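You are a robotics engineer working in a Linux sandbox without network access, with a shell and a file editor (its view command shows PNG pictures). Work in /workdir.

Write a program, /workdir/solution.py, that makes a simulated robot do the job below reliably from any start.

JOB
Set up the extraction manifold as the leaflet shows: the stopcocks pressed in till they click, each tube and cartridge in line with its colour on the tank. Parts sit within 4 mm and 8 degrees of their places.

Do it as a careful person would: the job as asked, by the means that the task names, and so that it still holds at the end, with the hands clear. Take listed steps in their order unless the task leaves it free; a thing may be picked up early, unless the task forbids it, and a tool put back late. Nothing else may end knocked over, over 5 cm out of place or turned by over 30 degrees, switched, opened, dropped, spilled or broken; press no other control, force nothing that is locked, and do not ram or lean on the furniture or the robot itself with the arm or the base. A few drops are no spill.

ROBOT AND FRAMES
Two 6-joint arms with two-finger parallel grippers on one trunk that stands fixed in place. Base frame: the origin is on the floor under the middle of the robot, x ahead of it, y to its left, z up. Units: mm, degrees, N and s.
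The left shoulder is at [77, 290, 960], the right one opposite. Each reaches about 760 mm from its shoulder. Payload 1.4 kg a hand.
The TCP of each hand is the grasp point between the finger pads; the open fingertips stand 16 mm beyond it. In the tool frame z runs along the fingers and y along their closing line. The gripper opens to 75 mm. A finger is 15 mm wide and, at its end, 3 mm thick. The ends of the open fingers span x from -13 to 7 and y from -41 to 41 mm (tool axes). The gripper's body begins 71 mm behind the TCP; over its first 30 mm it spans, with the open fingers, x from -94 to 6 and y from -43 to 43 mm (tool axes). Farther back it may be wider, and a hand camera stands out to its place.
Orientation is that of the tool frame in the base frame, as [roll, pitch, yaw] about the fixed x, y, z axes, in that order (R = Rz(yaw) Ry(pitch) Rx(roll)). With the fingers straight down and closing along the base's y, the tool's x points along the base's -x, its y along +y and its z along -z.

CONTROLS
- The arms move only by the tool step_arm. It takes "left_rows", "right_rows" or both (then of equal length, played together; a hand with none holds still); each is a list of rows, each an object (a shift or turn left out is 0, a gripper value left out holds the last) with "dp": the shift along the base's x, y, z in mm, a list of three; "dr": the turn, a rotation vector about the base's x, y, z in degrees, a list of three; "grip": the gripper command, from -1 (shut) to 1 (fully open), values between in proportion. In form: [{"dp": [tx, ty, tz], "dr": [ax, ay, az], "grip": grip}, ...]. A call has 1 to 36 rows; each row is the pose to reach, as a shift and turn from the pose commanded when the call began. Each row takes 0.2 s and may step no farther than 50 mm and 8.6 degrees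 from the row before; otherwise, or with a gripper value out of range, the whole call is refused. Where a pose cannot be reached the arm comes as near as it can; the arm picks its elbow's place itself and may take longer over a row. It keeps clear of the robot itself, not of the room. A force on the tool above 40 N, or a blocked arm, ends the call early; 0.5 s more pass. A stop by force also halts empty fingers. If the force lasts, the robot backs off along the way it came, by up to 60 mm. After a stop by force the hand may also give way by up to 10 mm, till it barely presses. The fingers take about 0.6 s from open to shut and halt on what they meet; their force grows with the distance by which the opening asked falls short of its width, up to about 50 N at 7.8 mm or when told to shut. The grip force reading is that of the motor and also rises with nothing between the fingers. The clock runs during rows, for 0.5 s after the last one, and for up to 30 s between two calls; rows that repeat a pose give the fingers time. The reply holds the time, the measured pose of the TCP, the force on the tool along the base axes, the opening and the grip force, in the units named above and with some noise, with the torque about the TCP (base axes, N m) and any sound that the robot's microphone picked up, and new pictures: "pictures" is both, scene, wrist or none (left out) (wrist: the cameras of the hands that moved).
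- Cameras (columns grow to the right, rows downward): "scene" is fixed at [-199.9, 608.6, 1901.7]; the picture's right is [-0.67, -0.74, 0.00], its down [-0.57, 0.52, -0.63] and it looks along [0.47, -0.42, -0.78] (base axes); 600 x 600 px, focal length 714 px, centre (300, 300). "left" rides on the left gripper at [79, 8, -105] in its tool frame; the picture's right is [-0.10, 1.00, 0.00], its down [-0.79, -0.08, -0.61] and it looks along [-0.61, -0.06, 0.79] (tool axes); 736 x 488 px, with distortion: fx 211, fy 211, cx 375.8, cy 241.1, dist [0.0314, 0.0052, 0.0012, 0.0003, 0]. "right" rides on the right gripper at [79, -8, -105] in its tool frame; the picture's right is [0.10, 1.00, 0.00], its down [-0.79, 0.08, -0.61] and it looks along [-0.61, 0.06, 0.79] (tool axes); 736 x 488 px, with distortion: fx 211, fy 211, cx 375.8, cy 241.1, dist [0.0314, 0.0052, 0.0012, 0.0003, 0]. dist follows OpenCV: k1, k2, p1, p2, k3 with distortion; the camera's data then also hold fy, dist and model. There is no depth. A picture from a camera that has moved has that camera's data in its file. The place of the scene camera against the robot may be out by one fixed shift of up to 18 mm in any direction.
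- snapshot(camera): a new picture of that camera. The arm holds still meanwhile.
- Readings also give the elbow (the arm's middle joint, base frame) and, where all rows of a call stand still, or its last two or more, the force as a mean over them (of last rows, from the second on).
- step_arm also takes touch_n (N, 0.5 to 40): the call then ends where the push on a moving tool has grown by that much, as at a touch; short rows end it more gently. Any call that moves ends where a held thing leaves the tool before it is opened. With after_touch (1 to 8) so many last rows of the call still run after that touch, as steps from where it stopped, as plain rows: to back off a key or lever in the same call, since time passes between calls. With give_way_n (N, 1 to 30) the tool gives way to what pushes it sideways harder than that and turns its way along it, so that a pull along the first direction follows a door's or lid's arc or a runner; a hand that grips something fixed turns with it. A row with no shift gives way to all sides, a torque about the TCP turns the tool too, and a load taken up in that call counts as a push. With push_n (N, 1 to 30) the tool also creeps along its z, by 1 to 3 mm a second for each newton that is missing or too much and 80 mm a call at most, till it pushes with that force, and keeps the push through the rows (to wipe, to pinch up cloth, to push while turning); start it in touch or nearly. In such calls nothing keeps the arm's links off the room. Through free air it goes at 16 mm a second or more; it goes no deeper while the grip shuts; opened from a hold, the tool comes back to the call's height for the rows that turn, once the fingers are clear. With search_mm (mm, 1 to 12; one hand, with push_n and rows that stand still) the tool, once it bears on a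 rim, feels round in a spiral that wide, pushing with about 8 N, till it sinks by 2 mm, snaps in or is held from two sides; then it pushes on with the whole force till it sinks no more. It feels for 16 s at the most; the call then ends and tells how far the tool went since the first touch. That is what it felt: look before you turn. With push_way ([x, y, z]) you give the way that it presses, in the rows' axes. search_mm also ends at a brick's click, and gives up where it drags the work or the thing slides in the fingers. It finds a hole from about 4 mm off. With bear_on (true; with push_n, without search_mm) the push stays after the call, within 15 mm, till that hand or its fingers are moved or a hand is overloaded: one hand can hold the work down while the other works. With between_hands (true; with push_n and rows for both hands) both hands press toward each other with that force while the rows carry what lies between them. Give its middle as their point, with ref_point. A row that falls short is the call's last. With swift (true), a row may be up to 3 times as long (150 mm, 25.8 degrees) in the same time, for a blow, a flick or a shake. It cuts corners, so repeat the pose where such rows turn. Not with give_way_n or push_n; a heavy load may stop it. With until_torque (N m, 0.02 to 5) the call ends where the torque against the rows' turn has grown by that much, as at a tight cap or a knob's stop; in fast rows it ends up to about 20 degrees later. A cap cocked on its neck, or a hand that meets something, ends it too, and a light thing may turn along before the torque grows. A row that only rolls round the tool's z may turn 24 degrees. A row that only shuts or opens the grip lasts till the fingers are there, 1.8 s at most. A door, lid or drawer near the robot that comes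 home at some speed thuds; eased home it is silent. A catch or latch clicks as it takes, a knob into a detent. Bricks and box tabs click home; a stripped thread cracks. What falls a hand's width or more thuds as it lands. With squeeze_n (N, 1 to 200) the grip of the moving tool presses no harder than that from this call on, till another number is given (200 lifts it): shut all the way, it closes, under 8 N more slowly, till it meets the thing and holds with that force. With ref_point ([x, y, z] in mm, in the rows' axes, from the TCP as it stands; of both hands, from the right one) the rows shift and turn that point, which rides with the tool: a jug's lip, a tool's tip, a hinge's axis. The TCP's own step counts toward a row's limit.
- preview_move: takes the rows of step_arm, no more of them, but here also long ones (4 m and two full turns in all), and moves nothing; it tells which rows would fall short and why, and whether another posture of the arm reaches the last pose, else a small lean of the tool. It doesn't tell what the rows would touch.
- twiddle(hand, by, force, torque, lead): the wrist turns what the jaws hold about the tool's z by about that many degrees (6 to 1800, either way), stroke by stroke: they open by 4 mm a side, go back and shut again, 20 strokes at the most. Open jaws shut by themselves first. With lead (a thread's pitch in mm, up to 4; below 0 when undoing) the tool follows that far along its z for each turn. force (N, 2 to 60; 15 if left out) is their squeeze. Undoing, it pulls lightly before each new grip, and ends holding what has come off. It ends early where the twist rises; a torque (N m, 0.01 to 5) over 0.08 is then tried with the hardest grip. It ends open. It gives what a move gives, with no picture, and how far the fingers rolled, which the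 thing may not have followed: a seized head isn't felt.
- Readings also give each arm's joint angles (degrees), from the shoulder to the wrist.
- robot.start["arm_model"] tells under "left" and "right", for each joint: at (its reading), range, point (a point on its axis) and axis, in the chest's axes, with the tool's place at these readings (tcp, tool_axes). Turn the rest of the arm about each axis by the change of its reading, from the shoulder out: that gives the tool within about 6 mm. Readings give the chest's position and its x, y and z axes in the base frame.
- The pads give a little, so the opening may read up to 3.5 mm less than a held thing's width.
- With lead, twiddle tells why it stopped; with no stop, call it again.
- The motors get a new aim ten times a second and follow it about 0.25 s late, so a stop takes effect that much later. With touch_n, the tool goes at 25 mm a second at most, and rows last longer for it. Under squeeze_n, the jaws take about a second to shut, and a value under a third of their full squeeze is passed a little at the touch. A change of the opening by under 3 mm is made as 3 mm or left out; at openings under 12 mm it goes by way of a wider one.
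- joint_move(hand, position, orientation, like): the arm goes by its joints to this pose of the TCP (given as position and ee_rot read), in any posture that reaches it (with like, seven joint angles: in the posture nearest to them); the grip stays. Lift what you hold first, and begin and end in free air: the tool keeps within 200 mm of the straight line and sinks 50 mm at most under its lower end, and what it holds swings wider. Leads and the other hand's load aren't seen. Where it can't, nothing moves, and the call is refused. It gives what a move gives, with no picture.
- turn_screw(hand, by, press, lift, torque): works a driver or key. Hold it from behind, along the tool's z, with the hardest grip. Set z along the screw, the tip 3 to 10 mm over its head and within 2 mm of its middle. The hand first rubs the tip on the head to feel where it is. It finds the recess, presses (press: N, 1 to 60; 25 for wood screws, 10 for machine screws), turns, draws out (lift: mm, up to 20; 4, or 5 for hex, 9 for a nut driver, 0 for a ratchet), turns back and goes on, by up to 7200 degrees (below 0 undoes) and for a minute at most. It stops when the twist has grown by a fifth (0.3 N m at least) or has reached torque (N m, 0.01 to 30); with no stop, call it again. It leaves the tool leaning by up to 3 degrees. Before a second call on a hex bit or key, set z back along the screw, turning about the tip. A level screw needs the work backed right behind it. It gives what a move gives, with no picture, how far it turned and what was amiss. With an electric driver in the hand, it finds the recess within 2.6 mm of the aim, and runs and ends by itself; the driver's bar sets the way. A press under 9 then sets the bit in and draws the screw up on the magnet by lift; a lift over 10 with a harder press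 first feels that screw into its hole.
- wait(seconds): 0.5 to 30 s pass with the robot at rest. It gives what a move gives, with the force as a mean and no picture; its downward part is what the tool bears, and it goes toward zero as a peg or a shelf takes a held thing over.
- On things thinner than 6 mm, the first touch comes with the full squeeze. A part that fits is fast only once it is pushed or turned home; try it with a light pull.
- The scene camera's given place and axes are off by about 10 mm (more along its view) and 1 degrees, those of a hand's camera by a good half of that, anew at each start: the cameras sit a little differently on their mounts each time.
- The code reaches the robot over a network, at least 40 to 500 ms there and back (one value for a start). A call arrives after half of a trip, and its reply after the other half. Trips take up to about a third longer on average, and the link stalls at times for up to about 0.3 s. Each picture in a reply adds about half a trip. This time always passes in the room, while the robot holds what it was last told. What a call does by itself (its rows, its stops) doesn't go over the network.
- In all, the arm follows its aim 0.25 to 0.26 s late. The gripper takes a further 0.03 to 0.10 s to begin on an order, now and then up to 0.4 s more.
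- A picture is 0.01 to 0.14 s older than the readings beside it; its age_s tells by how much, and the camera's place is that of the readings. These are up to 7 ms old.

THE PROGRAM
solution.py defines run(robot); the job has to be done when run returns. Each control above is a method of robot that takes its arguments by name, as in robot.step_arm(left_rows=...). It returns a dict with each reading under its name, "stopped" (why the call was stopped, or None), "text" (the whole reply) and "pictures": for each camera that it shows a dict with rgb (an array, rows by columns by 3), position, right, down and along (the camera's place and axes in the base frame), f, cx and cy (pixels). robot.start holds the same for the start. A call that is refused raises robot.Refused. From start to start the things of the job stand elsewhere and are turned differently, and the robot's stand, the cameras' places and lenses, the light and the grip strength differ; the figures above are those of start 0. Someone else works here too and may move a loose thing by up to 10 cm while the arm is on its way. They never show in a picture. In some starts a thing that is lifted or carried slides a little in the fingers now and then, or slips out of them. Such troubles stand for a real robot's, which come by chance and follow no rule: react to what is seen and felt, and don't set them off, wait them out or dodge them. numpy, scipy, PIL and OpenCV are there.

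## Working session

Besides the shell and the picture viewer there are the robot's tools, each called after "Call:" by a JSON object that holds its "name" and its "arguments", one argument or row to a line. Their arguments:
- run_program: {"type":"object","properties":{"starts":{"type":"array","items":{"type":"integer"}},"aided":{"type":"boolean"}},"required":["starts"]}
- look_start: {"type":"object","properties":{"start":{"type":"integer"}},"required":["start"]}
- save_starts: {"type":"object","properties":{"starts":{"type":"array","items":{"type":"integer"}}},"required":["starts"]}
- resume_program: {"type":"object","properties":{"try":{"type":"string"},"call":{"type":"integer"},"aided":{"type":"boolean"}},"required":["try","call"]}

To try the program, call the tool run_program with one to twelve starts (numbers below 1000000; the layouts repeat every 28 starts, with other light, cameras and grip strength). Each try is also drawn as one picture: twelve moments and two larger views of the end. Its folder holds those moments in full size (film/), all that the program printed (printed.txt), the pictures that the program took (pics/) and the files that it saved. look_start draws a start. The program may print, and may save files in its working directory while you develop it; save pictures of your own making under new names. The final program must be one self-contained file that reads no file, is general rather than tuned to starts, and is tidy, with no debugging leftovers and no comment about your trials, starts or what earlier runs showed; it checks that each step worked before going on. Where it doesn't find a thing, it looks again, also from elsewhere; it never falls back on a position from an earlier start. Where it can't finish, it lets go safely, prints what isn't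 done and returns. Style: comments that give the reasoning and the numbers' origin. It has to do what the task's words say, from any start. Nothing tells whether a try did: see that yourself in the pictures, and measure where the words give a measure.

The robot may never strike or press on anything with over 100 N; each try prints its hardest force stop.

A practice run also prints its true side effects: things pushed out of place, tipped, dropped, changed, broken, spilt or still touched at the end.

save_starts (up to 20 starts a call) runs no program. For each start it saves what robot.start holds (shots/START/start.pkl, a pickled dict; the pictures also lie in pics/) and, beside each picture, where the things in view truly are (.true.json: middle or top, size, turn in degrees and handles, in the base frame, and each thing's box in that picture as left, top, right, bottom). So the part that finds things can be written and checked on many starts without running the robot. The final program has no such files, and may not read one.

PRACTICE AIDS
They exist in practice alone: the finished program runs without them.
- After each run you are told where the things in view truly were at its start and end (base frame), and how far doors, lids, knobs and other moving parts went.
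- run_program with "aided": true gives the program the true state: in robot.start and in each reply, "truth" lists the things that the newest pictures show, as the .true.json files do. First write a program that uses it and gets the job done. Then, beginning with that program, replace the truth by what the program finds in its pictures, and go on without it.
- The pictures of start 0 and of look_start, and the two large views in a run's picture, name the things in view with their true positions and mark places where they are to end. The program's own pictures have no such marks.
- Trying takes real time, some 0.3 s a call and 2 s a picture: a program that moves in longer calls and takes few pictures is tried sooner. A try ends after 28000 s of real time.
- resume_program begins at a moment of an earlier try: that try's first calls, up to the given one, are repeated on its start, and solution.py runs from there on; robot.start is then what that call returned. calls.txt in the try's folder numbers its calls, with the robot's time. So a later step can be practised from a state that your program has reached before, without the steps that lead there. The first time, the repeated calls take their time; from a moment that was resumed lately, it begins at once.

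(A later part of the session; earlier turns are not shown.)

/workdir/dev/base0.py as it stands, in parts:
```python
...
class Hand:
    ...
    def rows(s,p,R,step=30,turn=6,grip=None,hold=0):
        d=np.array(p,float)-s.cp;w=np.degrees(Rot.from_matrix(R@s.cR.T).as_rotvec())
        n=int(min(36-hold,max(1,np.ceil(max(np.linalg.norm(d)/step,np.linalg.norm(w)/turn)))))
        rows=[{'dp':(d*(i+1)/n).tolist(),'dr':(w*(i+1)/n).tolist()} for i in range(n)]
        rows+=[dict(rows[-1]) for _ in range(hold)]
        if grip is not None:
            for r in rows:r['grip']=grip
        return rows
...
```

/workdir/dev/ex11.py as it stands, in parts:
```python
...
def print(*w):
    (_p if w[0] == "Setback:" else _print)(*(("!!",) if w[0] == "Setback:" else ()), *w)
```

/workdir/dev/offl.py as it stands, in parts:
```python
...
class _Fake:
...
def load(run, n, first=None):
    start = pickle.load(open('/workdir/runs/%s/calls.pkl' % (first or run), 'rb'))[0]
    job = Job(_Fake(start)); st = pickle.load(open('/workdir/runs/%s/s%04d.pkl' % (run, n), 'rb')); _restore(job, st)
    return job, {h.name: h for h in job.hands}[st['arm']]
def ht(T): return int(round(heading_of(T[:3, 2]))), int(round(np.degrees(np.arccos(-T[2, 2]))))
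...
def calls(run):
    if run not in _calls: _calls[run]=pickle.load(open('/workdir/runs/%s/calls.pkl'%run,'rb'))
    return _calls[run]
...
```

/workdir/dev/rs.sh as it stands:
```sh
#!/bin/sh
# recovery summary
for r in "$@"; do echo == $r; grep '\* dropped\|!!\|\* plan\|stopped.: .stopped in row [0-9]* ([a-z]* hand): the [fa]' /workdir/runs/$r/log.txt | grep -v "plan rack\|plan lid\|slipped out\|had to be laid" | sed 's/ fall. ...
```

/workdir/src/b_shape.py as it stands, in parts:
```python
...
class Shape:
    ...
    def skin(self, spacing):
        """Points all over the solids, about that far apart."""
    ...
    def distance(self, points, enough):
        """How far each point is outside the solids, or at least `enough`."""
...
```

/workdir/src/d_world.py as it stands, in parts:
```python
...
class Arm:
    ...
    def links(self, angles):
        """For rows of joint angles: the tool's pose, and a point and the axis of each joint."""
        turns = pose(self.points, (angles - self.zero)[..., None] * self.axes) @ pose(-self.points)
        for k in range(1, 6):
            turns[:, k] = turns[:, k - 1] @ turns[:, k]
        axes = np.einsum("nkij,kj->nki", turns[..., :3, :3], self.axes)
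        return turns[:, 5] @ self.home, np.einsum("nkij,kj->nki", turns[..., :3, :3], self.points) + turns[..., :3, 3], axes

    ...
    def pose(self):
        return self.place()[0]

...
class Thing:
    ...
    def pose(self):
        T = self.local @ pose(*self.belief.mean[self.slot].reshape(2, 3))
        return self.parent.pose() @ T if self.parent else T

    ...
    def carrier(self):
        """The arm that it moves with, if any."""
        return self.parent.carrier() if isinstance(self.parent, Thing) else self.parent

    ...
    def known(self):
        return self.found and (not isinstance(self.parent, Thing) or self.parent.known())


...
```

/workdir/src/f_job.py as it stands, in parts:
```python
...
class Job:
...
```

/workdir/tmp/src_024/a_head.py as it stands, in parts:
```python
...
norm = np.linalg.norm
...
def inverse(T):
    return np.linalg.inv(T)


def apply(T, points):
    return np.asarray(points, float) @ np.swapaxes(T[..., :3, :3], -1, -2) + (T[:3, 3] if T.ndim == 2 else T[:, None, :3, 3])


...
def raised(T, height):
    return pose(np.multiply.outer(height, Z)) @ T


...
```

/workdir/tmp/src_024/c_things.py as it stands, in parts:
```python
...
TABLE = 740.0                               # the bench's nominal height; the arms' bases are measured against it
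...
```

```bash
cd /workdir; dev/rs.sh 025_start15 025_start14;  awk '$1>=436 && $1<=475' runs/025_start15/log.txt | cut -c1-200 | head -70
```

```text
== 025_start15
68 plan tube 13 left (100, 40) seat r [8. 1.6];84 dropped tube 13 [470. 234.6 807.3];96 plan tube 13 left (100, 55) seat r [1.1 2.5];109 l 2 [0. 0. 0.] [0. 0. 0.] {'squeeze_n': 200} -> [445.2, 165 force on the tool passed its limit at 40 N (the readings are ;276 !! tube does not go in;276 plan tube 13 left (100, 55) seat r [0.9 2.4];319 !! RECOVERED tube;359 plan sc 15 left (50, 35) seat r [6.5 6.9];376 dropped sc 15 [450.6 66.2 795.6];389 plan sc 15 left (-8, 119) ('lay', ([406.4, 13.8, 746.2]), -115) r [-0.6 3.2];440 plan sc 15 left (-10, 135) ('lay', ([406.4, 13.8, 746.2]), -115) r [-1.2 3.7];455 !! fingers have missed the sc;467 plan sc 15 left (180, 55) ('turned', -59) r [-1.7 8. ];470 !! tank is not where it should be;474 plan sc 15 left (180, 55) ('turned', -59) r [-0.5 8. ];516 !! sc sits 0.0 mm and 60.0 degrees off;516 plan sc 15 left (110, 40) seat r [6.9 6.9];520 !! sc is not where it should be;524 plan sc 15 left (130, 45) seat r [8. 7.];576 !! RECOVERED sc;576 plan cart 23 right (140, 70) seat r [8. 8.];595 dropped cart 23 [ 429.9 -142.9 841.9];609 plan cart 23 right (130, 70) seat r [1. 8.];617 r 6 [ -0.6 -0.1 -16.7] [ 2.6 1.2 -1.2] -> [411.6, -151.2 force on the tool passed its limit at 41 N (the readings are ;617 !! right hand is blocked;617 plan cart 23 right (130, 70) seat r [1.3 8. ];626 r 6 [ 0.2 -0.7 -16.4] [ 2.1 0.6 -0.8] -> [410.1, -156.4 force on the tool passed its limit at 42 N (the readings are ;626 !! right hand is blocked;626 plan cart 23 right (130, 70) seat r [1.3 8. ];884 !! cart does not go in;884 plan cart 23 right (130, 70) seat r [1.3 8. ];918 !! RECOVERED cart;
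== 025_start14
71 plan tube 14 left (30, 40) seat r [8. 3.8];89 dropped tube 14 [415.1 -2.9 807.4];103 plan tube 14 right (0, 45) ('lay', ([438.1, 32. , 748. ]), -140) r [1.6 5.5];131 plan tube 14 left (80, 50) seat r [1.9 4.4];167 !! RECOVERED tube;214 plan sc 15 right (120, 30) seat r [6.3 7. ];228 dropped sc 15 [ 416.4 -158.4 818. ];234 plan sc 15 right (90, 40) seat r [3.9 6.9];243 !! fingers have missed the sc;248 plan sc 15 right (90, 35) ('turned', 0) r [3.1 8. ];271 plan sc 15 right (-150, 120) ('lay', ([411.6, -9.8, 746.2]), 140) r [2.4 1.7];306 plan sc 15 right (-130, 50) ('turned', -50) r [2. 8.];316 !! fingers have missed the sc;321 plan sc 15 right (-130, 50) ('turned', -50) r [-0.1 8. ];331 !! fingers have missed the sc;331 !! FAILED sc the fingers have missed the sc;332 plan sc 16 right (120, 30) seat r [6.3 7. ];334 !! sc is not where it should be;338 plan sc 16 right (100, 35) ('turned', 0) r [8. 8.];347 !! fingers have missed the sc;361 plan sc 16 right (-120, 50) ('turned', -40) r [8. 7.2];370 !! fingers have missed the sc;384 plan sc 16 right (-120, 50) ('turned', -40) r [8. 7.2];393 !! fingers have missed the sc;393 !! FAILED sc the fingers have missed the sc;
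436 * search l stopcock True [452.4  77.6 746.5] 131.5
436   look l jump [-0.8 -0.6  0.7] finge 0.96 tank 0.98 cartrB 1.00 rack 0.50 lid 0.70 tube 0.38 stopc 0.60 cartr 0.89
437     step l 11 [  -1.5 -263.3   14.2] [ -2.6 -15.2 -44.3]  -> [312.1, -163.1, 949.8] F [-2.9, 5.7, -1.3] w 74.6 0.0 
438   look l jump [1.1 0.1 0.7] finge 1.00 tank 0.98 cartrB 0.87 rack 0.39 lid 0.70 stopc 0.77 cartr 0.74
439     step l 8 [ 51.2 132.7 -15.1] [-0.1 -4.1 44.6]  -> [362.7, -29.7, 932.1] F [-0.9, 3.2, -0.6] w 74.6 0.1 
440   look l jump [-0.5 -1.   0. ] finge 0.96 tank 0.96 tube B 1.00 cartrB 0.92 rack 0.52 lid 0.63 tube 0.94 stopc 0.68 cartr 0.88
440 * plan stopcock 15 left (-10, 135) ('lay', array([406.4,  13.8, 746.2]), -115) fall 3 room [-1.2  3.7] slack [143.7 115.4]
441     step l 8 [ 108.9  114.3 -109.9] [ 3.8 -4.1  7.8]  -> [472.6, 84.0, 824.4] F [0.0, -0.6, 1.3] w 26.8 0.1 
442     step l 2 [ -1.4  -0.4 -25.9] [ 0.4  0.4 -0.8]  -> [471.7, 84.5, 799.0] F [-0.1, 0.6, 1.3] w 26.8 0.0 
443   look l jump [ 0.3 -0.   0.1] tank 0.88 tube B 1.00 rack 0.37 lid 0.30 tube 0.76 stopc 0.50
444     step l 4 [ 0.1 -0.7 -6.2] [ 1.3  1.  -0.7]  -> [472.3, 82.8, 792.1] F [-1.1, 1.4, 0.5] w 26.8 0.0 
445     step l 6 [ -0.7   0.4 -31.3] [ 0.9  0.6 -0. ]  -> [490.3, 82.8, 779.8] F [-10.6, 2.6, 17.5] w 26.0 0.0 
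446   look l jump [-2.4 -3.9  4. ] tank 0.36 tube B 0.71 rack 0.39 lid 0.00 tube 0.80 stopc 0.59
447     step l 7 [-11.4   3.  -16.8] [-0.2  4.7 -2.2]  -> [477.1, 83.5, 759.0] F [-2.2, -1.3, 16.5] w 26.4 0.1 
448     step l 3 [-2.8  1.3 -1. ] [-0.3  0.4  0.7]  -> [476.9, 83.8, 758.7] F [-3.5, -0.4, 17.4] w 26.4 0.0 
449     step l 3 [-2.7  0.9 -0.6] [-0.2  0.3  0.6]  -> [476.1, 84.3, 758.6] F [-1.5, -0.3, 15.8] w 26.6 0.0 
450     step l 3 [-2.3  0.3 -0.3] [0.1 0.5 0.2]  -> [475.7, 84.3, 758.3] F [0.8, -1.7, 17.3] w 26.6 0.0 
451     step l 3 [-2.1  0.2  0. ] [0.2 0.3 0.1]  -> [474.8, 83.3, 758.4] F [-0.6, 1.3, 14.0] w 26.8 0.0 
452     step l 3 [-1.5  0.8  0.1] [ 0.2  0.3 -0.1]  -> [474.5, 83.3, 758.5] F [0.6, 0.9, 11.6] w 26.8 0.1 
453     step l 2 [0. 0. 0.] [0. 0. 0.] {'squeeze_n': 200} -> [478.0, 74.8, 757.9] F [1.2, -0.2, 9.5] w 0.0 41.8 
454     step l 2 [0. 0. 0.] [0. 0. 0.]  -> [474.1, 82.9, 758.1] F [0.6, -1.8, 14.3] w 19.0 0.1 
455     step l 7 [-22.5 -11.3  31.1] [-0.1  0.1 -0. ]  -> [426.5, 80.5, 771.7] F [1.6, -1.5, -0.5] w 19.0 0.0 
455 !! Setback: the fingers have missed the stopcock
456     step l 8 [ 13.6 129.  137.8] [-11.5  31.  -17.5]  -> [439.1, 207.8, 910.5] F [-4.0, 0.3, -0.6] w 74.8 0.1 
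457 * search l stopcock False [452.8  77.8 747.5] 134.8
457   look l jump [0.  0.8 0.5] finge 0.99 tank 0.02 tube B 1.00 rack 0.20 lid 0.25 tube 0.94 cartr 1.00
458     step l 6 [ -48.5 -133.2  -17.9] [ -0.8 -20.3  -0.4]  -> [388.7, 75.0, 891.9] F [0.8, -0.1, -0.3] w 74.8 0.0 
459 * search l stopcock False [452.8  77.8 747.5] 134.8
459   look l jump [-0.5 -0.6 -0.2] finge 1.00 tank 0.07 tube B 1.00 cartrB 1.00 rack 0.10 lid 0.18 tube 0.97 stopc 0.64 cartr 0.77
460     step l 4 [-51.8   0.7  81.3] [-0.4 -0.8  1.1]  -> [338.2, 74.7, 972.4] F [2.5, -0.9, -0.1] w 74.8 0.0 
461 * search l stopcock False [452.8  77.8 747.5] 134.8
461   look l jump [0.5 0.4 0.2] finge 0.97 tank 0.05 tube B 1.00 cartrB 1.00 rack 0.20 lid 0.24 tube 0.87 stopc 0.59 cartr 0.81
461 * best 3 (array([425.2,  63.9, 746. ]), [0.36, 0.93, -0.04], [0.91, -0.34, 0.22])
462     step l 5 [ 23.   92.5 -41.1] [ 0.   5.7 14.6]  -> [361.6, 168.4, 933.6] F [-0.7, -0.4, 0.8] w 74.8 0.1 
463 * search l stopcock True [425.2  63.3 745.3] 117.8
463   look l jump [-0.1  0.5  0.5] finge 1.00 tank 0.03 tube B 0.97 rack 0.09 lid 0.29 tube 0.91
464     step l 11 [  -1.5 -266.    13.2] [ -2.7 -15.5 -45. ]  -> [359.9, -97.0, 946.6] F [-2.0, 3.7, -1.6] w 74.8 0.1 
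465   look l jump [-0.3 -0.3  0.7] finge 0.99 tank 0.01 cartrB 0.92 rack 0.06 lid 0.17 tube 0.00 stopc 0.68 cartr 0.77
466     step l 8 [ 51.1 132.7 -12.2] [-0.7 -4.4 45.2]  -> [411.2, 32.1, 932.5] F [1.7, -2.2, -0.6] w 74.8 0.1 
467   look l jump [-0.3 -0.9 -0.5] finge 0.99 tank 0.03 tube B 1.00 cartrB 1.00 rack 0.16 lid 0.19 tube 0.85 stopc 0.59 cartr 0.94
467 * plan stopcock 15 left (180, 55) ('turned', -59) fall 0 room [-1.7  8. ] slack [113.   93.1]
468     step l 15 [ 24.2  72.4 -54.1] [-52.8  54.1  44.4]  -> [435.7, 107.3, 880.0] F [-0.8, 0.5, 0.9] w 26.0 0.1 
469     step l 4 [ -1.2  -3.7 -86. ] [-0.7  0.1 -0.1]  -> [434.4, 104.5, 794.0] F [-1.9, 0.4, 1.0] w 26.0 0.0 
470   look l jump [-1.2 -3.8 -2.7] tank 0.15 tube B 0.92 rack 0.22 lid 0.00 tube 0.00 stopc 0.19
470 !! Setback: the tank is not where it should be
471     step l 15 [ 16.3 -67.6 182.5] [ 38.2 -49.4 -61.2]  -> [449.6, 34.5, 974.9] F [3.8, -3.5, 1.4] w 74.6 0.1 
472 * search l tank True [579.7  33.5 740.6] -96.8
472   look l jump [ 0.4  0.9 -0.2] finge 1.00 tube B 1.00 cartrB 1.00 tube 0.88 stopc 0.59 cartr 0.82
473     step l 4 [ 24.7  89.3 -42.2] [-0.2  4.2 14.5]  -> [473.8, 126.3, 933.9] F [3.0, -1.2, 0.0] w 74.6 0.1 
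474 * search l tank True [579.7  34.6 740.1] -96.7
474   look l jump [-0.3 -0.6 -0.1] finge 0.97 tube B 0.95 cartrB 0.92 tube 0.89 stopc 0.68
474 * plan stopcock 15 left (180, 55) ('turned', -59) fall 0 room [-0.5  8. ] slack [118.4  94.5]
475     step l 12 [-39.4 -23.1 -65.7] [-39.9  37.4  50.5]  -> [434.6, 102.8, 865.5] F [-1.0, 1.5, -0.6] w 26.8 0.0 
```

```bash
cd /workdir; awk '$1>=72 && $1<=90' runs/025_start12/log.txt | cut -c1-260; echo; awk '$1>=56 && $1<=68' runs/021_start124/log.txt | cut -c1-260; cd dev; python -c "
import pickle
s,c=pickle.load(open('../runs/025_start12/calls.pkl','rb'))
print(c[400][2]['text'][:1500]); print(list(c[400][2]))"
```

```text
72     step r 5 [ -0.2  -0.1 -12.1] [-0.   0.1 -0.1]  -> [557.6, 79.8, 904.4] F [1.5, 0.3, 0.4] w 13.0 57.1 
73     step r 5 [ -0.3   0.2 -12.1] [-0. -0.  0.]  -> [557.4, 80.1, 891.9] F [0.7, 0.8, 0.2] w 13.0 56.8 
74     step r 5 [ -0.2   0.2 -12.1] [-0. -0.  0.]  -> [557.1, 80.4, 879.6] F [1.6, 0.8, -0.7] w 13.0 56.8 
75     step r 4 [-0.   0.1 -8.9] [-0. -0.  0.]  -> [556.8, 80.4, 871.4] F [0.4, -0.3, 0.5] w 13.0 56.7 
76     step r 3 [ 0.2  0.  -2.6] [-0. -0. -0.]  -> [556.8, 80.3, 868.7] F [0.6, -0.7, 0.0] w 13.0 57.5 
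77     step r 3 [ 0.2  0.1 -2.3] [-0. -0.  0.]  -> [556.9, 80.6, 865.5] F [0.3, -0.4, -0.5] w 13.0 56.4 
77 * lower rack 6.0 [-0.   0.2  4.8  0.  -0.1  0. ] [0.8 0.7 0.1]
78   look r jump [ 0.6 -0.4 -0.9] tank 0.96 tube 0.76
79   look l jump [ 0.2  0.1 -0.1] finge 0.49 tank 0.98 cartrB 0.90 tube 1.00 stopc 0.64 cartr 0.72
79   follow rack [(255, 169), (298, 221)] [-0.1 -0.2  0.1 -0.1  0.3 -0. ]
79 * lower rack 3.8 [ 0.2 -0.4  3.7  0.1  0.2  0.1] [ 0.4  0.2 -0.3]
80     step r 2 [0. 0. 0.] [0. 0. 0.]  -> [557.2, 80.4, 864.4] F [-0.7, 0.9, -0.4] w 21.0 0.0 
81     step r 7 [-31.6  -6.7  23.1] [ 0.  0. -0.]  -> [541.0, 78.3, 875.4] F [3.4, 3.0, 0.3] w 21.0 0.1 ('EXTRA', {'right hand out of reach, approached as far as the arm can': 'row 5 (row 5: the arm would meet the other arm; short by 8.0 mm and 0.0 degrees)'})
81 * release lid  rack [0. 0. 0. 0. 0. 0.] real 339 cpu 64
82   look r jump [-0.1 -0.8 -2.1] tank 0.98 tube B 0.91 rack 0.68 tube 0.74
83   look l jump [0.1 0.  0. ] finge 0.54 tank 0.99 cartrB 1.00 rack 0.75 tube 1.00 stopc 0.68 cartr 0.72
83 * plan tube 14 left (70, 40) seat fall 6 room [8.  6.1] slack [167.8  46. ]
84     step l 8 [ 98.2 117.1 -90.6] [ 3.1  9.5 31. ]  -> [432.2, 153.3, 974.3] F [0.3, -1.0, 0.0] w 30.0 0.0 ('EXTRA', {'left hand out of reach, approached as far as the arm can': 'row 1 (row 1: the arm would meet the other arm; short by 22.0 mm and 4.0 degree
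85     step l 8 [ 98.1 117.1 -90.5] [ 3.1  9.5 30.9]  -> [530.4, 269.8, 884.1] F [-3.5, 1.3, -0.4] w 30.0 0.0 
86   look l jump [-0.9 -1.  -0.8] tank 0.98 tube B 0.98 rack 0.79 tube 0.99
87     step l 4 [-0.   1.3 -6.2] [-0.   0.3  0.4]  -> [530.6, 270.9, 879.3] F [-2.3, 0.0, -0.5] w 30.0 0.0 
88     step l 3 [ 0.4  0.4 -2.1] [-0.1 -0.1  0.1]  -> [530.9, 271.1, 877.3] F [-0.7, -0.6, 1.8] w 30.0 0.1 
89     step l 6 [ -0.1   0.2 -30.2] [-0.1 -0.3  0.1]  -> [530.4, 272.2, 846.6] F [-0.3, -0.7, 2.0] w 30.0 0.0 
90   look l jump [-1.2 -0.1 -0.7] tank 1.00 tube B 1.00 rack 0.63 lid 1.00 tube 0.94

56     step r 3 [ 0.1  0.1 -2.5] [-0.   0.1 -0. ]  -> [560.6, 79.3, 876.3] F [-1.8, -2.4, -1.3] w 13.0 56.3 
57     step r 3 [-0.5  0.2 -2.4] [-0.1 -0.   0.1]  -> [560.1, 79.2, 873.4] F [-0.5, -0.3, -1.7] w 13.0 57.7 
57 * lower rack 6.0 [-0.1 -0.3  5.8 -0.   0.1 -0.1] [-0.9 -0.7 -0.3]
58   JUMP r scene [2. 0. 0. 0. 0. 0.]
58   look r jump [ 1.5 -0.7 -0.1] tank 0.92 rack* 0.69 tube 0.97 held [-0.1 -0.2 -0.3 -0.1 -0.1  0. ]
59   look l jump [ 0.1 -0.  -0.1] finge 0.20 tank 0.99 cartrB 1.00 rack* 0.83 tube 0.92 stopc 0.50 cartr 0.50 held [-0.   0.1 -0.  -0.  -0.   0. ]
60     step r 3 [-1.5  0.5 -1.8] [-0.  -0.1  0.1]  -> [558.2, 79.4, 870.4] F [0.8, 1.0, -0.7] w 13.0 56.6 
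60 * lower rack 3.8 [-0.8 -0.7  2.5 -0.1  0.5 -0.1] [ 1.2  1.5 -0.9]
61     step r 2 [0. 0. 0.] [0. 0. 0.]  -> [560.2, 80.5, 871.9] F [2.0, 2.8, 0.6] w 24.0 0.0 
62     step r 7 [-31.9  -6.3  22.9] [ 0.1  0.  -0. ]  -> [543.6, 77.1, 883.3] F [1.9, 3.5, -1.1] w 24.0 0.0 ('EXTRA', {'right hand out of reach, approached as far as the arm can': 'row 5 (row 5: the arm would meet the other arm; short by 7.0 mm and 0.0 degrees
62 * release lid  rack [ 0.  0.  0. -0. -0. -0.] real 234 cpu 35
63   JUMP r scene [ 2. -1. -2.  0.  0.  0.]
63   look r jump [ 1.7 -1.5 -1.7] tank 0.99 rack 0.71 tube 0.69 
64   look l jump [ 0.1 -0.1  0.1] finge 0.10 tank 0.98 cartrB 1.00 rack 0.82 tube 0.92 stopc 0.50 cartr 0.53 
64 * plan tube 14 left (30, 45) spin 60.0 fall 0 room [8.  1.5] slack [188.2  37.8]
65     step l 8 [103.6 115.4 -88.3] [ 1.7  4.1 30.5]  -> [428.6, 155.7, 971.6] F [-1.2, -0.2, -1.3] w 30.2 0.1 ('EXTRA', {'left hand out of reach, approached as far as the arm can': 'row 1 (row 1: the arm would meet the other arm; short by 22.0 mm and 4.0 degr
66     step l 8 [102.3 115.  -88.4] [ 1.8  4.3 30.2]  -> [529.5, 270.6, 882.2] F [0.4, 0.1, -0.4] w 30.2 0.0 
67   JUMP l scene [ 0. -1.  0.  0.  0.  0.]
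67   look l jump [-0.3 -1.   0.3] tank 0.99 tube B 1.00 rack 0.80 tube 0.94 
68     step l 4 [ 1.2  0.8 -5. ] [-0.1 -0.3  0.6]  -> [531.9, 271.7, 878.1] F [0.7, -0.9, 2.5] w 30.2 0.1 
time_s: 841.6
left_position: [558.8, 8.9, 900.8]
left_ee_rot: [178.0, 54.6, -155.1]
left_force: [0.5, -0.1, 8.4]
left_wrist_torque: [-0.06, -0.01, 0.02]
left_width: 11.1
left_finger_force: 56.6
left_joint angles: [40.5, 56.9, 0.0, 48.2, 47.0, 139.1, 53.5]
left_elbow: [243.1, 142.9, 1103.9]
left hand out of reach, approached as far as the arm can: row 2 (row 2: the arm would meet the other arm; short by 5.0 mm and 1.0 degrees)
right_position: [588.7, -142.6, 976.7]
right_ee_rot: [-174.3, 36.4, -156.8]
right_force: [-0.6, -0.8, -0.2]
right_wrist_torque: [0.01, -0.03, 0.0]
right_width: 74.8
right_finger_force: 0.1
right_joint angles: [17.6, 41.2, 0.0, 54.2, 47.9, 92.4, -4.5]
right_elbow: [245.1, -241.0, 1158.8]
left joints allow a turn about the tool's z of: [0.0, -60.0]
chest position: [-0.2, 0.2, 960.2]
chest axes: [[1.0, 0.0, 0.0002], [0.0, 1.0, 0.0], [-0.0002, 0.0, 1.0]]
['stopped', 'text', 'time_s', 'left_position', 'left_ee_rot', 'left_force', 'left_wrist_torque', 'left_width', 'left_finger_force', 'left_joint angles', 'left_elbow', 'left hand out of reach, approached as far as the arm can', 'right_position', 'right_ee_rot', 'right_force', 'right_wrist_torque', 'right_width', 'right_finger_force', 'right_joint angles', 'right_elbow', "left joints allow a turn about the tool's z of", 'chest position', 'chest axes']
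```

```bash
cd /workdir; cat src/b_shape.py | sed -n 1,140p; cat dev/t19.py dev/offl.py
```

```text
# ---------------------------------------------------------------- shapes

# How the inside of an edge compares with what lies beyond it in a picture.
LIGHT, DARK, VIVID, ANY = range(4)
# What a spot on a thing looks like. COLOURED is any of the first three.
BLUE, GREEN, YELLOW, RED, COLOURED, WHITE, BLACK = range(7)
COLOUR_NAMES = ["blue", "green", "yellow"]


class Shape:
    """A thing as edges to measure, marks to find it by, and convex solids that hide and obstruct."""

    def __init__(self, spacing=4.1):
        self.spacing = spacing
        self.edges = np.zeros((0, 16))   # place, tangent, outward, seen face, hidden face, tone
        self.flanks = np.zeros((0, 5))   # point of an upright cylinder's axis, radius, tone
        self.marks = []                  # place, look, and 1 if the place has that look or -1 if it lacks it
        self.solids = []                 # hull, planes, whether opaque

    def mark(self, xs, ys, z, look, sign=1):
        self.marks += [(np.array([x, y, z], float), look, sign) for x in xs for y in ys]

    def edge(self, place, tangent, outward, seen, hidden, tone):
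        columns = [np.broadcast_to(v, place.shape) for v in (place, tangent, outward, seen, hidden)]
        self.edges = np.vstack([self.edges, np.column_stack(columns + [np.full(len(place), tone)])])

    def solid(self, corners, opaque=True):
        hull = ConvexHull(np.array(corners, float))
        self.solids.append((hull, np.unique(hull.equations.round(6), axis=0), opaque))

    def line(self, a, b, outward, seen, hidden, tone, trim=1.5):
        a, b = np.array(a, float), np.array(b, float)
        length = norm(b - a)
        if length > 2 * trim:
            along = np.linspace(trim, length - trim, int(length / self.spacing) + 2)
            self.edge(a + np.outer(along, unit(b - a)), unit(b - a), outward, seen, hidden, tone)

    def spokes(self, radius, axes=(X, Y)):
        angles = np.linspace(0, 2 * np.pi, max(12, int(7 * radius / self.spacing)), endpoint=False)
        return np.outer(np.cos(angles), axes[0]) + np.outer(np.sin(angles), axes[1])

    def box(self, x, y, z, tone=None, trim=6.0, opaque=True, foot=True):
        """Of a box only the outline counts: the edges between a seen and a hidden face, short of round corners.

        Without foot, the lower edges are left out: what stands on a surface meets it in its own shadow."""
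        spans = np.array([x, y, z], float)
        self.solid(grid(*spans), opaque)
        for k in range(3 if tone is not None else 0):
            i, j = (k + 1) % 3, (k + 2) % 3
            for high_i, high_j in np.ndindex(2, 2):
                ends = np.zeros((2, 3))
                ends[:, k], ends[:, i], ends[:, j] = spans[k], spans[i, high_i], spans[j, high_j]
                one, other = np.eye(3)[i] * (2 * high_i - 1), np.eye(3)[j] * (2 * high_j - 1)
                if trim < 2 or k < 2 and (foot or ends[0, 2] == z[1]):
                    self.line(*ends, one + other, one, other, tone, trim)
                    self.line(*ends, one + other, other, one, tone, trim)

    def cylinder(self, z, radius, tone=None, rims="", x=0, y=0, opaque=True):
        """An upright cylinder. Rims: t, b the outline of its top and bottom; n the top's near arc."""
        axis, out = np.array([x, y, 0.0]), self.spokes(radius)
        self.solid([axis + h * Z + radius * spoke for spoke in self.spokes(0) for h in z], opaque)
        if tone is None:
            return
        low, high = (axis + h * Z + radius * out for h in z)
        along = np.cross(Z, out)
        if "t" in rims:
            self.edge(high, along, out + Z, Z, out, tone)
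        if "n" in rims:
            self.edge(high, along, Z, out, -out, tone)
        if "b" in rims:
            self.edge(low, along, -Z, out, -out, tone)
        heights = np.linspace(z[0] + 1.5, z[1] - 1.5, int((z[1] - z[0]) / self.spacing * 1.5) + 1)
        self.flanks = np.vstack([self.flanks, [(x, y, h, radius, tone) for h in heights]])

    def disc(self, centre, radius, tone, axes=(X, Y)):
        out, face = self.spokes(radius, axes), np.cross(*axes)
        self.edge(np.array(centre) + radius * out, np.cross(face, out), out, face, -face, tone)

    def outline(self, eye):
        """The edge points that face the eye, as rows of place, tangent, outward direction and tone."""
        sight = unit(eye - self.edges[:, :3])
        seen, hidden = self.edges[:, 9:12], self.edges[:, 12:15]
        # A flat figure that is seen at under 12 degrees is too thin to tell its two sides apart.
        facing = ((seen * sight).sum(1) > -0.2 * (seen * hidden).sum(1)) & ((hidden * sight).sum(1) < 0)
        rows = [self.edges[facing][:, np.r_[:9, 15]]]
        axis, radius, tone = np.split(self.flanks, [3, 4], axis=1)
        level = (eye - axis) * (1, 1, 0)
        near = np.minimum(radius / (norm(level, axis=1, keepdims=True) + 1e-9), 0.99)
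        for sign in (1, -1):
            side = near * unit(level) + sign * np.sqrt(1 - near ** 2) * np.cross(Z, unit(level))
            rows.append(np.hstack([axis + radius * side, np.broadcast_to(Z, side.shape), side, tone]))
        return np.vstack(rows)

    def hides(self, eye, points, margins):
        """Which points lie behind a solid, seen from the eye, with the solids grown by each point's margin."""
        hidden = np.zeros(len(points), bool)
        rays = (points - eye).T
        for _, planes, opaque in self.solids:
            if opaque:
                rate = planes[:, :3] @ rays + 1e-9
                cross = (margins - (planes[:, :3] @ eye + planes[:, 3])[:, None]) / rate
                hidden |= np.where(rate < 0, cross, 0).max(0) < np.where(rate > 0, cross, 1).min(0).clip(max=1)
        return hidden

    def corners(self):
        return np.vstack([hull.points for hull, _, _ in self.solids])

    def skin(self, spacing):
        """Points all over the solids, about that far apart."""
        points = []
        for hull, _, _ in self.solids:
            for corners in hull.points[hull.simplices]:
                n = int(norm(corners - np.roll(corners, 1, 0), axis=1).max() / spacing) + 1
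                points += [np.array([i, j, n - i - j]) / n @ corners for i in range(n + 1) for j in range(n + 1 - i)]
        points = np.array(points)
        return points[np.unique((points / spacing * (1.3, 4, 1.3)).round(), axis=0, return_index=True)[1]]

    def patches(self, count, random):
        """That many equal patches of its outside: their places, their normals, and which solid each is on."""
        hulls = [hull for hull, _, _ in self.solids]
        corners = np.vstack([hull.points[hull.simplices] for hull in hulls])
        normals = np.vstack([hull.equations[:, :3] for hull in hulls])
        owners = np.repeat(np.arange(len(hulls)), [len(hull.simplices) for hull in hulls])
        areas = norm(np.cross(corners[:, 1] - corners[:, 0], corners[:, 2] - corners[:, 0]), axis=1).cumsum()
        faces = np.searchsorted(areas, (np.arange(count) + 0.5) / count * areas[-1])
        places = np.einsum("nk,nki->ni", random.dirichlet(np.ones(3), count), corners[faces])
        outside = self.distance(places + 0.05 * normals[faces], 1) > 0
        return places[outside], normals[faces][outside], owners[faces][outside]

    def distance(self, points, enough):
        """How far each point is outside the solids, or at least `enough`."""
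        nearest = np.full(len(points), float(enough))
        for hull, planes, _ in self.solids:
            near = ((points > hull.min_bound - enough) & (points < hull.max_bound + enough)).all(1)
            to_faces = (points[near] @ planes[:, :3].T + planes[:, 3]).max(1)
            nearest[near] = np.minimum(nearest[near], to_faces)
        return nearest


def clearance(poses, points, obstacles, enough):
from lay import *
def sim(n,shift=(0,0,0),show=True):
    job,cols=layout(n,shift); out=[]
    for name,parts in (('tube',job.tubes),('cartridge',job.cartridges)):
        for k,i in enumerate(cols[name]): parts[i].votes[0,k//2]=1
    for k in range(6): job.tank.votes[k,k//2]=1
    job.survey=job.inspect=lambda:None
    def set_in(parts,seat):
        parts=job.candidates(parts,seat)
        if not job.flaw(parts[0]): return
        part,h,g=job.plan(parts,seat); spin=np.eye(4); assert part.goal is seat
        ob=job.world.obstacles(part,*job.hands); P=np.array([part.pose()@spin@g,raised(seat.pose()@g,part.fall)])
        room=clearance(P,h.skin(part.girth+6),ob,7).min(); top=TABLE+TANK_RIM+15
        s=h.slack(np.array([raised(P[0],45),raised(seat.pose()@g,seat.entry+10),raised(P[0],max(0,top-part.pose()[2,3])),raised(seat.pose()@g,max(0,top-seat.pose()[2,3]))]))
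        out.append('%s%s%s%d,%d r%.0f s%.0f%s%s'%(part.name[0],(job.world.things.index(part)-9)%6 if part.small else '',h.name[0].upper(),*ht(g),room,s[:2].min(),'/%.0f'%s[2:].min() if s[2:].min()<min(16,s[:2].min()-5) else '',' f%d'%part.fall if part.fall else ''))
        part.put(seat.base,seat.local,[.1]*6); part.clicked=True
    job.set_in=set_in
    try: job.assemble()
    except Setback as e: out.append('FAIL')
    print('%2d'%n,' | '.join(out[i] for i in (0,1,2,6,8,9,10,13,14,15,16) if i<len(out)),out[-1] if len(out)<20 else '',flush=True)
if __name__=='__main__':
    for n in map(int,sys.argv[1:]): t=time.time(); sim(n)
    print('%.0fs'%(time.time()-t))
"""Offline helpers: from offl import *"""
import sys, os, glob, json, pickle, time
_src = "".join(open(f).read() for f in sorted(glob.glob('/workdir/src/*.py'))) + open('/workdir/dev/resume.py').read()
exec(compile(_src, 'all', 'exec'))
np.set_printoptions(precision=2, suppress=True, linewidth=200)
class _Fake:
    def __init__(s, start): s.start = start
def load(run, n, first=None):
    start = pickle.load(open('/workdir/runs/%s/calls.pkl' % (first or run), 'rb'))[0]
    job = Job(_Fake(start)); st = pickle.load(open('/workdir/runs/%s/s%04d.pkl' % (run, n), 'rb')); _restore(job, st)
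    return job, {h.name: h for h in job.hands}[st['arm']]
def ht(T): return int(round(heading_of(T[:3, 2]))), int(round(np.degrees(np.arccos(-T[2, 2]))))
from PIL import Image
import functools
@functools.lru_cache(None)
def _files(run):
    f=[f for f in glob.glob('/workdir/runs/%s/pics/*.png'%run) if not os.path.basename(f).startswith('000_')]
    f.sort(key=lambda f:int(os.path.basename(f).split('_')[0])); return f
@functools.lru_cache(None)
def shots(run): return sorted(int(os.path.basename(f)[1:5]) for f in glob.glob('/workdir/runs/%s/s[0-9]*.pkl'%run))
def picdata(run,n):
    if not _files(run):
        arm=pickle.load(open('/workdir/runs/%s/s%04d.pkl'%(run,n),'rb'))['arm']; d=dict(calls(run)[0]['pictures'][arm])
        d['rgb']=cv2.resize(cv2.imread('/workdir/runs/%s/v%04d.jpg'%(run,n))[::-1,::-1,::-1],None,fx=.5,fy=.5,interpolation=cv2.INTER_AREA)/.9; return d
    f=_files(run)[shots(run).index(n)]; d=json.load(open(f[:-4]+'.json')); d['rgb']=np.array(Image.open(f).convert('RGB')); return d
_calls={}
def calls(run):
    if run not in _calls: _calls[run]=pickle.load(open('/workdir/runs/%s/calls.pkl'%run,'rb'))
    return _calls[run]
def feed(job,run,n):
    """sets both hands' readings from call n (1-based) of the run, without fading twice"""
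    rep=calls(run)[1][n-1][2]
    for h in job.hands: h.read(rep); h.fingers.shape=finger_shape(h.width)
def overlay(job,arm,pic,k=2):
    W=job.world; im=cv2.resize((pic.rgb * 0.9).clip(0, 255).astype(np.uint8),None,fx=k,fy=k,interpolation=cv2.INTER_CUBIC)
    for p in W.outlines(arm.camera()[0],pic,[t for t in W.things if t.known()])[2]:
        cv2.circle(im,tuple(int(round(a)) for a in (p+.5)*k-.5),1,(255,0,255),-1)
    return im[::-1,::-1].copy()
def names(sh): 
    by={}
    for t,v in sh.items(): by.setdefault(t.name[:5]+('B' if 'board' in t.name else ''),[]).append(v)
    return ' '.join('%s %.2f'%(n,np.median(v)) for n,v in by.items())
```

```bash
cd /workdir/dev; export OMP_NUM_THREADS=1 OPENBLAS_NUM_THREADS=1; cat > t43.py <<'E'
from offl import *
def spine(h,angles):
    tool,points,_=h.links(angles[None]); tool=tool[0]; P=points[0]
    segs={'fore':(P[2],P[3]),'wrist':(P[3],apply(tool,(-44,0,-100))),'grip':(apply(tool,(-44,0,-100)),apply(tool,(0,0,0))),'cam':(apply(tool,(-44,0,-140)),apply(tool,(90,0,-120)))}
    return {k:np.linspace(a,b,12) for k,(a,b) in segs.items()}
for run in sys.argv[1:]:
    start,cs=calls(run); job=Job(_Fake(start)) if 0 else None
    import offl; job=Job(offl._Fake(start)); L,R=job.hands; rows=[]
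    for n,(name,k,rep) in enumerate(cs,1):
        S=[spine(h,np.array(rep[h.name+'_joint angles'])[h.joints]) for h in (L,R)]
        d={(a,b):norm(S[0][a][:,None]-S[1][b][None],axis=2).min() for a in S[0] for b in S[1]}
        key=min(d,key=d.get); rows.append((d[key],n,key,'other arm' in rep['text'],d))
    ev=[r for r in rows if r[3]]; ne=sorted([r for r in rows if not r[3]],key=lambda r:r[0])[:1]
    print(run,'events',[(r[1],int(r[0]),r[2]) for r in ev[:1]+ev[1::8]][:5],'closest free',[(r[1],int(r[0]),r[2]) for r in ne])
E
python t43.py $(ls ../runs | grep "^02[01]\|^024_start3\|^025_start1[25]")
```

```text
020_start58 events [] closest free [(925, 95, ('grip', 'grip'))]
020_start60 events [] closest free [(446, 100, ('grip', 'grip'))]
020_start62 events [] closest free [(479, 87, ('grip', 'grip'))]
020_start65 events [] closest free [(350, 126, ('cam', 'grip'))]
020_start68 events [] closest free [(815, 88, ('grip', 'grip'))]
020_start71 events [] closest free [(508, 95, ('grip', 'grip'))]
020_start72 events [] closest free [(454, 86, ('grip', 'grip'))]
020_start73 events [] closest free [(601, 90, ('grip', 'grip'))]
020_start74 events [] closest free [(1027, 91, ('grip', 'grip'))]
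020_start76 events [] closest free [(770, 93, ('grip', 'grip'))]
020_start77 events [] closest free [(495, 95, ('grip', 'grip'))]
020_start83 events [] closest free [(494, 91, ('grip', 'grip'))]
021_start112 events [] closest free [(953, 93, ('grip', 'grip'))]
021_start113 events [] closest free [(435, 101, ('cam', 'grip'))]
021_start115 events [] closest free [(547, 93, ('grip', 'grip'))]
021_start116 events [] closest free [(459, 105, ('cam', 'grip'))]
021_start117 events [] closest free [(842, 94, ('grip', 'grip'))]
021_start119 events [] closest free [(387, 90, ('cam', 'grip'))]
021_start120 events [] closest free [(382, 92, ('grip', 'grip'))]
021_start121 events [] closest free [(714, 99, ('grip', 'grip'))]
021_start122 events [] closest free [(347, 83, ('cam', 'grip'))]
021_start123 events [] closest free [(361, 101, ('grip', 'grip'))]
021_start124 events [(62, 95, ('grip', 'cam')), (65, 96, ('grip', 'cam'))] closest free [(60, 95, ('grip', 'cam'))]
021_start130 events [] closest free [(683, 96, ('grip', 'grip'))]
024_start3 events [(335, 94, ('grip', 'fore')), (336, 93, ('grip', 'fore')), (538, 142, ('grip', 'cam')), (553, 141, ('grip', 'cam')), (567, 141, ('grip', 'cam'))] closest free [(337, 93, ('grip', 'fore'))]
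025_start12 events [(81, 92, ('grip', 'cam')), (84, 92, ('grip', 'cam')), (407, 119, ('cam', 'grip'))] closest free [(75, 91, ('grip', 'cam'))]
025_start15 events [(254, 74, ('fore', 'grip')), (255, 74, ('fore', 'grip')), (809, 106, ('grip', 'fore')), (823, 106, ('grip', 'fore'))] closest free [(256, 74, ('fore', 'grip'))]
```

```bash
cd /workdir/dev; export OMP_NUM_THREADS=1 OPENBLAS_NUM_THREADS=1; sed -n 140,152p ../src/b_shape.py; cat > t44.py <<'E'
from offl import *
run,n=sys.argv[1],int(sys.argv[2])
job,h=load(run,n); T=h.pose(); print(T[:3,3],ht(T))
for dz in (0,-10,-20,-30,-38):
    P=raised(T,dz); out=[]
    for t in job.world.things:
        if t.known() and t.carrier() is not h:
            for nm,sk in (('fing',h.skin(h.width)[:len(h.finger_skin)]),('body',h.gripper_skin)):
                d=t.shape.distance(apply(inverse(t.pose())@P,sk),25)
                if d.min()<25: out.append('%s-%s %.0f %s'%(nm,t.name,d.min(),sk[d.argmin()].round()))
    print(dz,out, 'table', apply(P,h.gripper_skin)[:,2].min()-TABLE)
E
python t44.py 025_start15 443; awk '$1>=606 && $1<=620' ../runs/025_start15/log.txt | cut -c1-230;  python t44.py 025_start15 612
```

```text
def clearance(poses, points, obstacles, enough):
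    """For each pose of a body, how near these points of it come to the table or an obstacle; `enough` at the most."""
    places = apply(poses, points).reshape(-1, 3)
    nearest = np.minimum(places[:, 2] - TABLE, enough)
    for shape, T in obstacles:
        corners = apply(T, shape.corners())
        near = ((places > corners.min(0) - enough) & (places < corners.max(0) + enough)).all(1)
        nearest[near] = np.minimum(nearest[near], shape.distance(apply(inverse(T), places[near]), enough))
    return nearest.reshape(len(poses), len(points)).min(1)


# ---------------------------------------------------------------- pictures

[474.14  86.43 793.96] (25, 39)
0 ['fing-tank 17 [  6. -17.  12.]', 'body-tank 19 [-75. -50. -60.]', 'fing-lid 15 [-75. -39. -62.]', 'body-lid 10 [-75. -50. -60.]'] table 69.2437270876652
-10 ['fing-tank 16 [  6. -16.  16.]', 'body-tank 12 [-75. -50. -60.]', 'fing-lid 15 [-75. -39. -62.]', 'body-lid 7 [-85. -41. -60.]', 'fing-stopcock 20 [  6. -14.  16.]'] table 59.24372708766521
-20 ['fing-tank 15 [ -3. -17.   3.]', 'body-tank 8 [-85. -41. -60.]', 'fing-lid 15 [-75. -39. -62.]', 'body-lid 3 [-94. -41. -60.]', 'fing-stopcock 12 [  6. -14.  16.]'] table 49.24372708766521
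-30 ['fing-tank 14 [-17. -21. -15.]', 'body-tank 2 [-94. -41. -60.]', 'fing-lid 15 [-75. -39. -62.]', 'body-lid -1 [-94. -41. -60.]', 'fing-stopcock 6 [  6. -14.  16.]'] table 39.24372708766521
-38 ['fing-tank 12 [-22. -23. -18.]', 'body-tank 2 [-94. -41. -60.]', 'fing-lid 17 [-75. -35. -62.]', 'body-lid 1 [-94. -50. -68.]', 'fing-stopcock 1 [  6. -14.   9.]'] table 31.243727087665206
606     step r 11 [  1.8 258.2   9. ] [  3.2 -15.5  45.1]  -> [343.1, 24.3, 936.8] F [-2.4, -2.7, -1.6] w 75.0 0.0 
607   look r jump [-0.9  0.  -0.2] finge 0.71 tank 1.00 cartrB 0.87 rack 0.42 lid 0.73 tube 0.47 stopc 0.91 cartr 0.89
608     step r 8 [  49.3 -128.   -10.5] [ -0.8  -5.4 -45. ]  -> [393.1, -100.2, 925.7] F [0.7, 0.2, -0.3] w 75.0 0.1 
609   look r jump [ 0.1  1.1 -0.3] finge 0.97 tank 1.00 cartrB 0.95 rack 0.48 lid 0.59 tube 0.52 stopc 0.70 cartr 0.90
609 * plan cartridge 23 right (130, 70) seat fall 0 room [1. 8.] slack [86.4 51.3]
610     step r 17 [ 19.4 -45.  -84.8] [-36.8  46.5  81.8]  -> [412.0, -145.9, 841.1] F [-2.3, -2.7, 0.4] w 32.8 0.0 
611     step r 2 [ -0.1   1.7 -36.5] [-0.2  0.4  0.9]  -> [411.8, -145.8, 805.5] F [2.2, 2.1, 0.4] w 32.8 0.0 
612   look r jump [-0.2 -1.1 -1.7] cartrB 0.37 rack 0.68 lid 1.00 stopc 0.81 cartr 0.86
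613     step r 3 [ 0.2  2.  -4.5] [-0.  -0.1  0.1]  -> [411.5, -144.0, 802.1] F [-1.8, -1.7, 0.3] w 32.8 0.1 
614     step r 3 [ 0.2  0.5 -2.4] [-0.  -0.2 -0.1]  -> [412.2, -143.2, 799.6] F [-1.1, -1.7, 0.2] w 32.8 0.0 
615     step r 6 [ -0.7  -0.  -30.2] [-0.1 -0.3 -0.1]  -> [412.0, -146.4, 788.2] F [-7.3, 11.8, 24.7] w 32.8 0.1 
616   look r jump [0.2 3.1 3.6] cartrB 0.62 rack 0.52 stopc 0.64 cartr 0.90
617     step r 6 [ -0.6  -0.1 -16.7] [ 2.6  1.2 -1.2]  -> [411.6, -151.2, 792.1] F [-3.3, 3.8, 9.1] w 32.8 0.0 ('EXTRA', {'stopped': 'stopped in row 5 (right hand): the force on the tool passed its limit at 41 N (the readings are 
617 !! Setback: the right hand is blocked
617 * plan cartridge 23 right (130, 70) seat fall 0 room [1.3 8. ] slack [85.6 51.2]
618     step r 1 [ 0.1 -0.2 24.1] [-0. -0.  0.]  -> [410.5, -150.6, 805.9] F [0.6, 0.3, -1.2] w 32.8 0.1 
619     step r 1 [ 1.   5.  10.8] [ 4.3  1.  -1.3]  -> [410.9, -144.6, 816.5] F [-1.1, 0.3, -0.7] w 32.8 0.2 
620     step r 1 [  0.5  -0.5 -12.3] [-0.3 -0.2  0. ]  -> [411.3, -145.6, 807.2] F [-0.9, -0.2, 1.4] w 32.8 0.1 
[ 409.04 -147.24  806.4 ] (-79, 22)
0 ['fing-cartridge board 8 [ -8. -19.  16.]', 'fing-cartridge 13 [  6. -19.  16.]', 'fing-cartridge 25 [-8. 16. 16.]'] table 84.37390716624475
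-10 ['fing-cartridge board 1 [  3. -17.  16.]', 'fing-cartridge 13 [  6. -19.  16.]', 'fing-cartridge 18 [-8. 16. 16.]'] table 74.37390716624475
-20 ['fing-cartridge board -2 [  3. -19.  16.]', 'fing-cartridge 13 [  6. -19.  16.]', 'fing-cartridge 11 [-8. 16. 16.]'] table 64.37390716624475
-30 ['fing-cartridge board -2 [  3. -19.  16.]', 'fing-cartridge 13 [  6. -19.  16.]', 'body-cartridge 21 [ 10. -41. -60.]', 'fing-cartridge 8 [-8. 16. 16.]'] table 54.37390716624475
-38 ['fing-cartridge board -2 [  3. -19.  16.]', 'fing-cartridge 13 [  6. -19.  16.]', 'body-cartridge 21 [ 10. -41. -60.]', 'fing-cartridge 7 [-16.  16.   3.]'] table 46.37390716624475
```

```bash
cd /workdir/dev; export OMP_NUM_THREADS=1 OPENBLAS_NUM_THREADS=1; cp -r ../src ../tmp/src_025; cat ed.py; (python t19.py $(seq 0 13) > ../tmp/p_a0.txt & python t19.py $(seq 14 27) > ../tmp/p_a1.txt; wait); cat ../tmp/p_a0.txt ../tmp/p_a1.txt | cut -c1-250 | head -12
```

```text
def sub(f,a,b,n=1):
    f='/workdir/'+f; s=open(f).read(); assert s.count(a)>=1,(f,a); assert n==0 or s.count(a)==1,('many',a); open(f,'w').write(s.replace(a,b))
def cut(f,a,b,new):
    """replace from the start of a up to (not including) b"""
    f='/workdir/'+f; s=open(f).read(); i=s.index(a); j=len(s) if b is None else s.index(b,i+1); open(f,'w').write(s[:i]+new+s[j:])
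Still running in the background as job /tmp/bash_jobs.1000/5650ce74ba5b (pid 9256).
```

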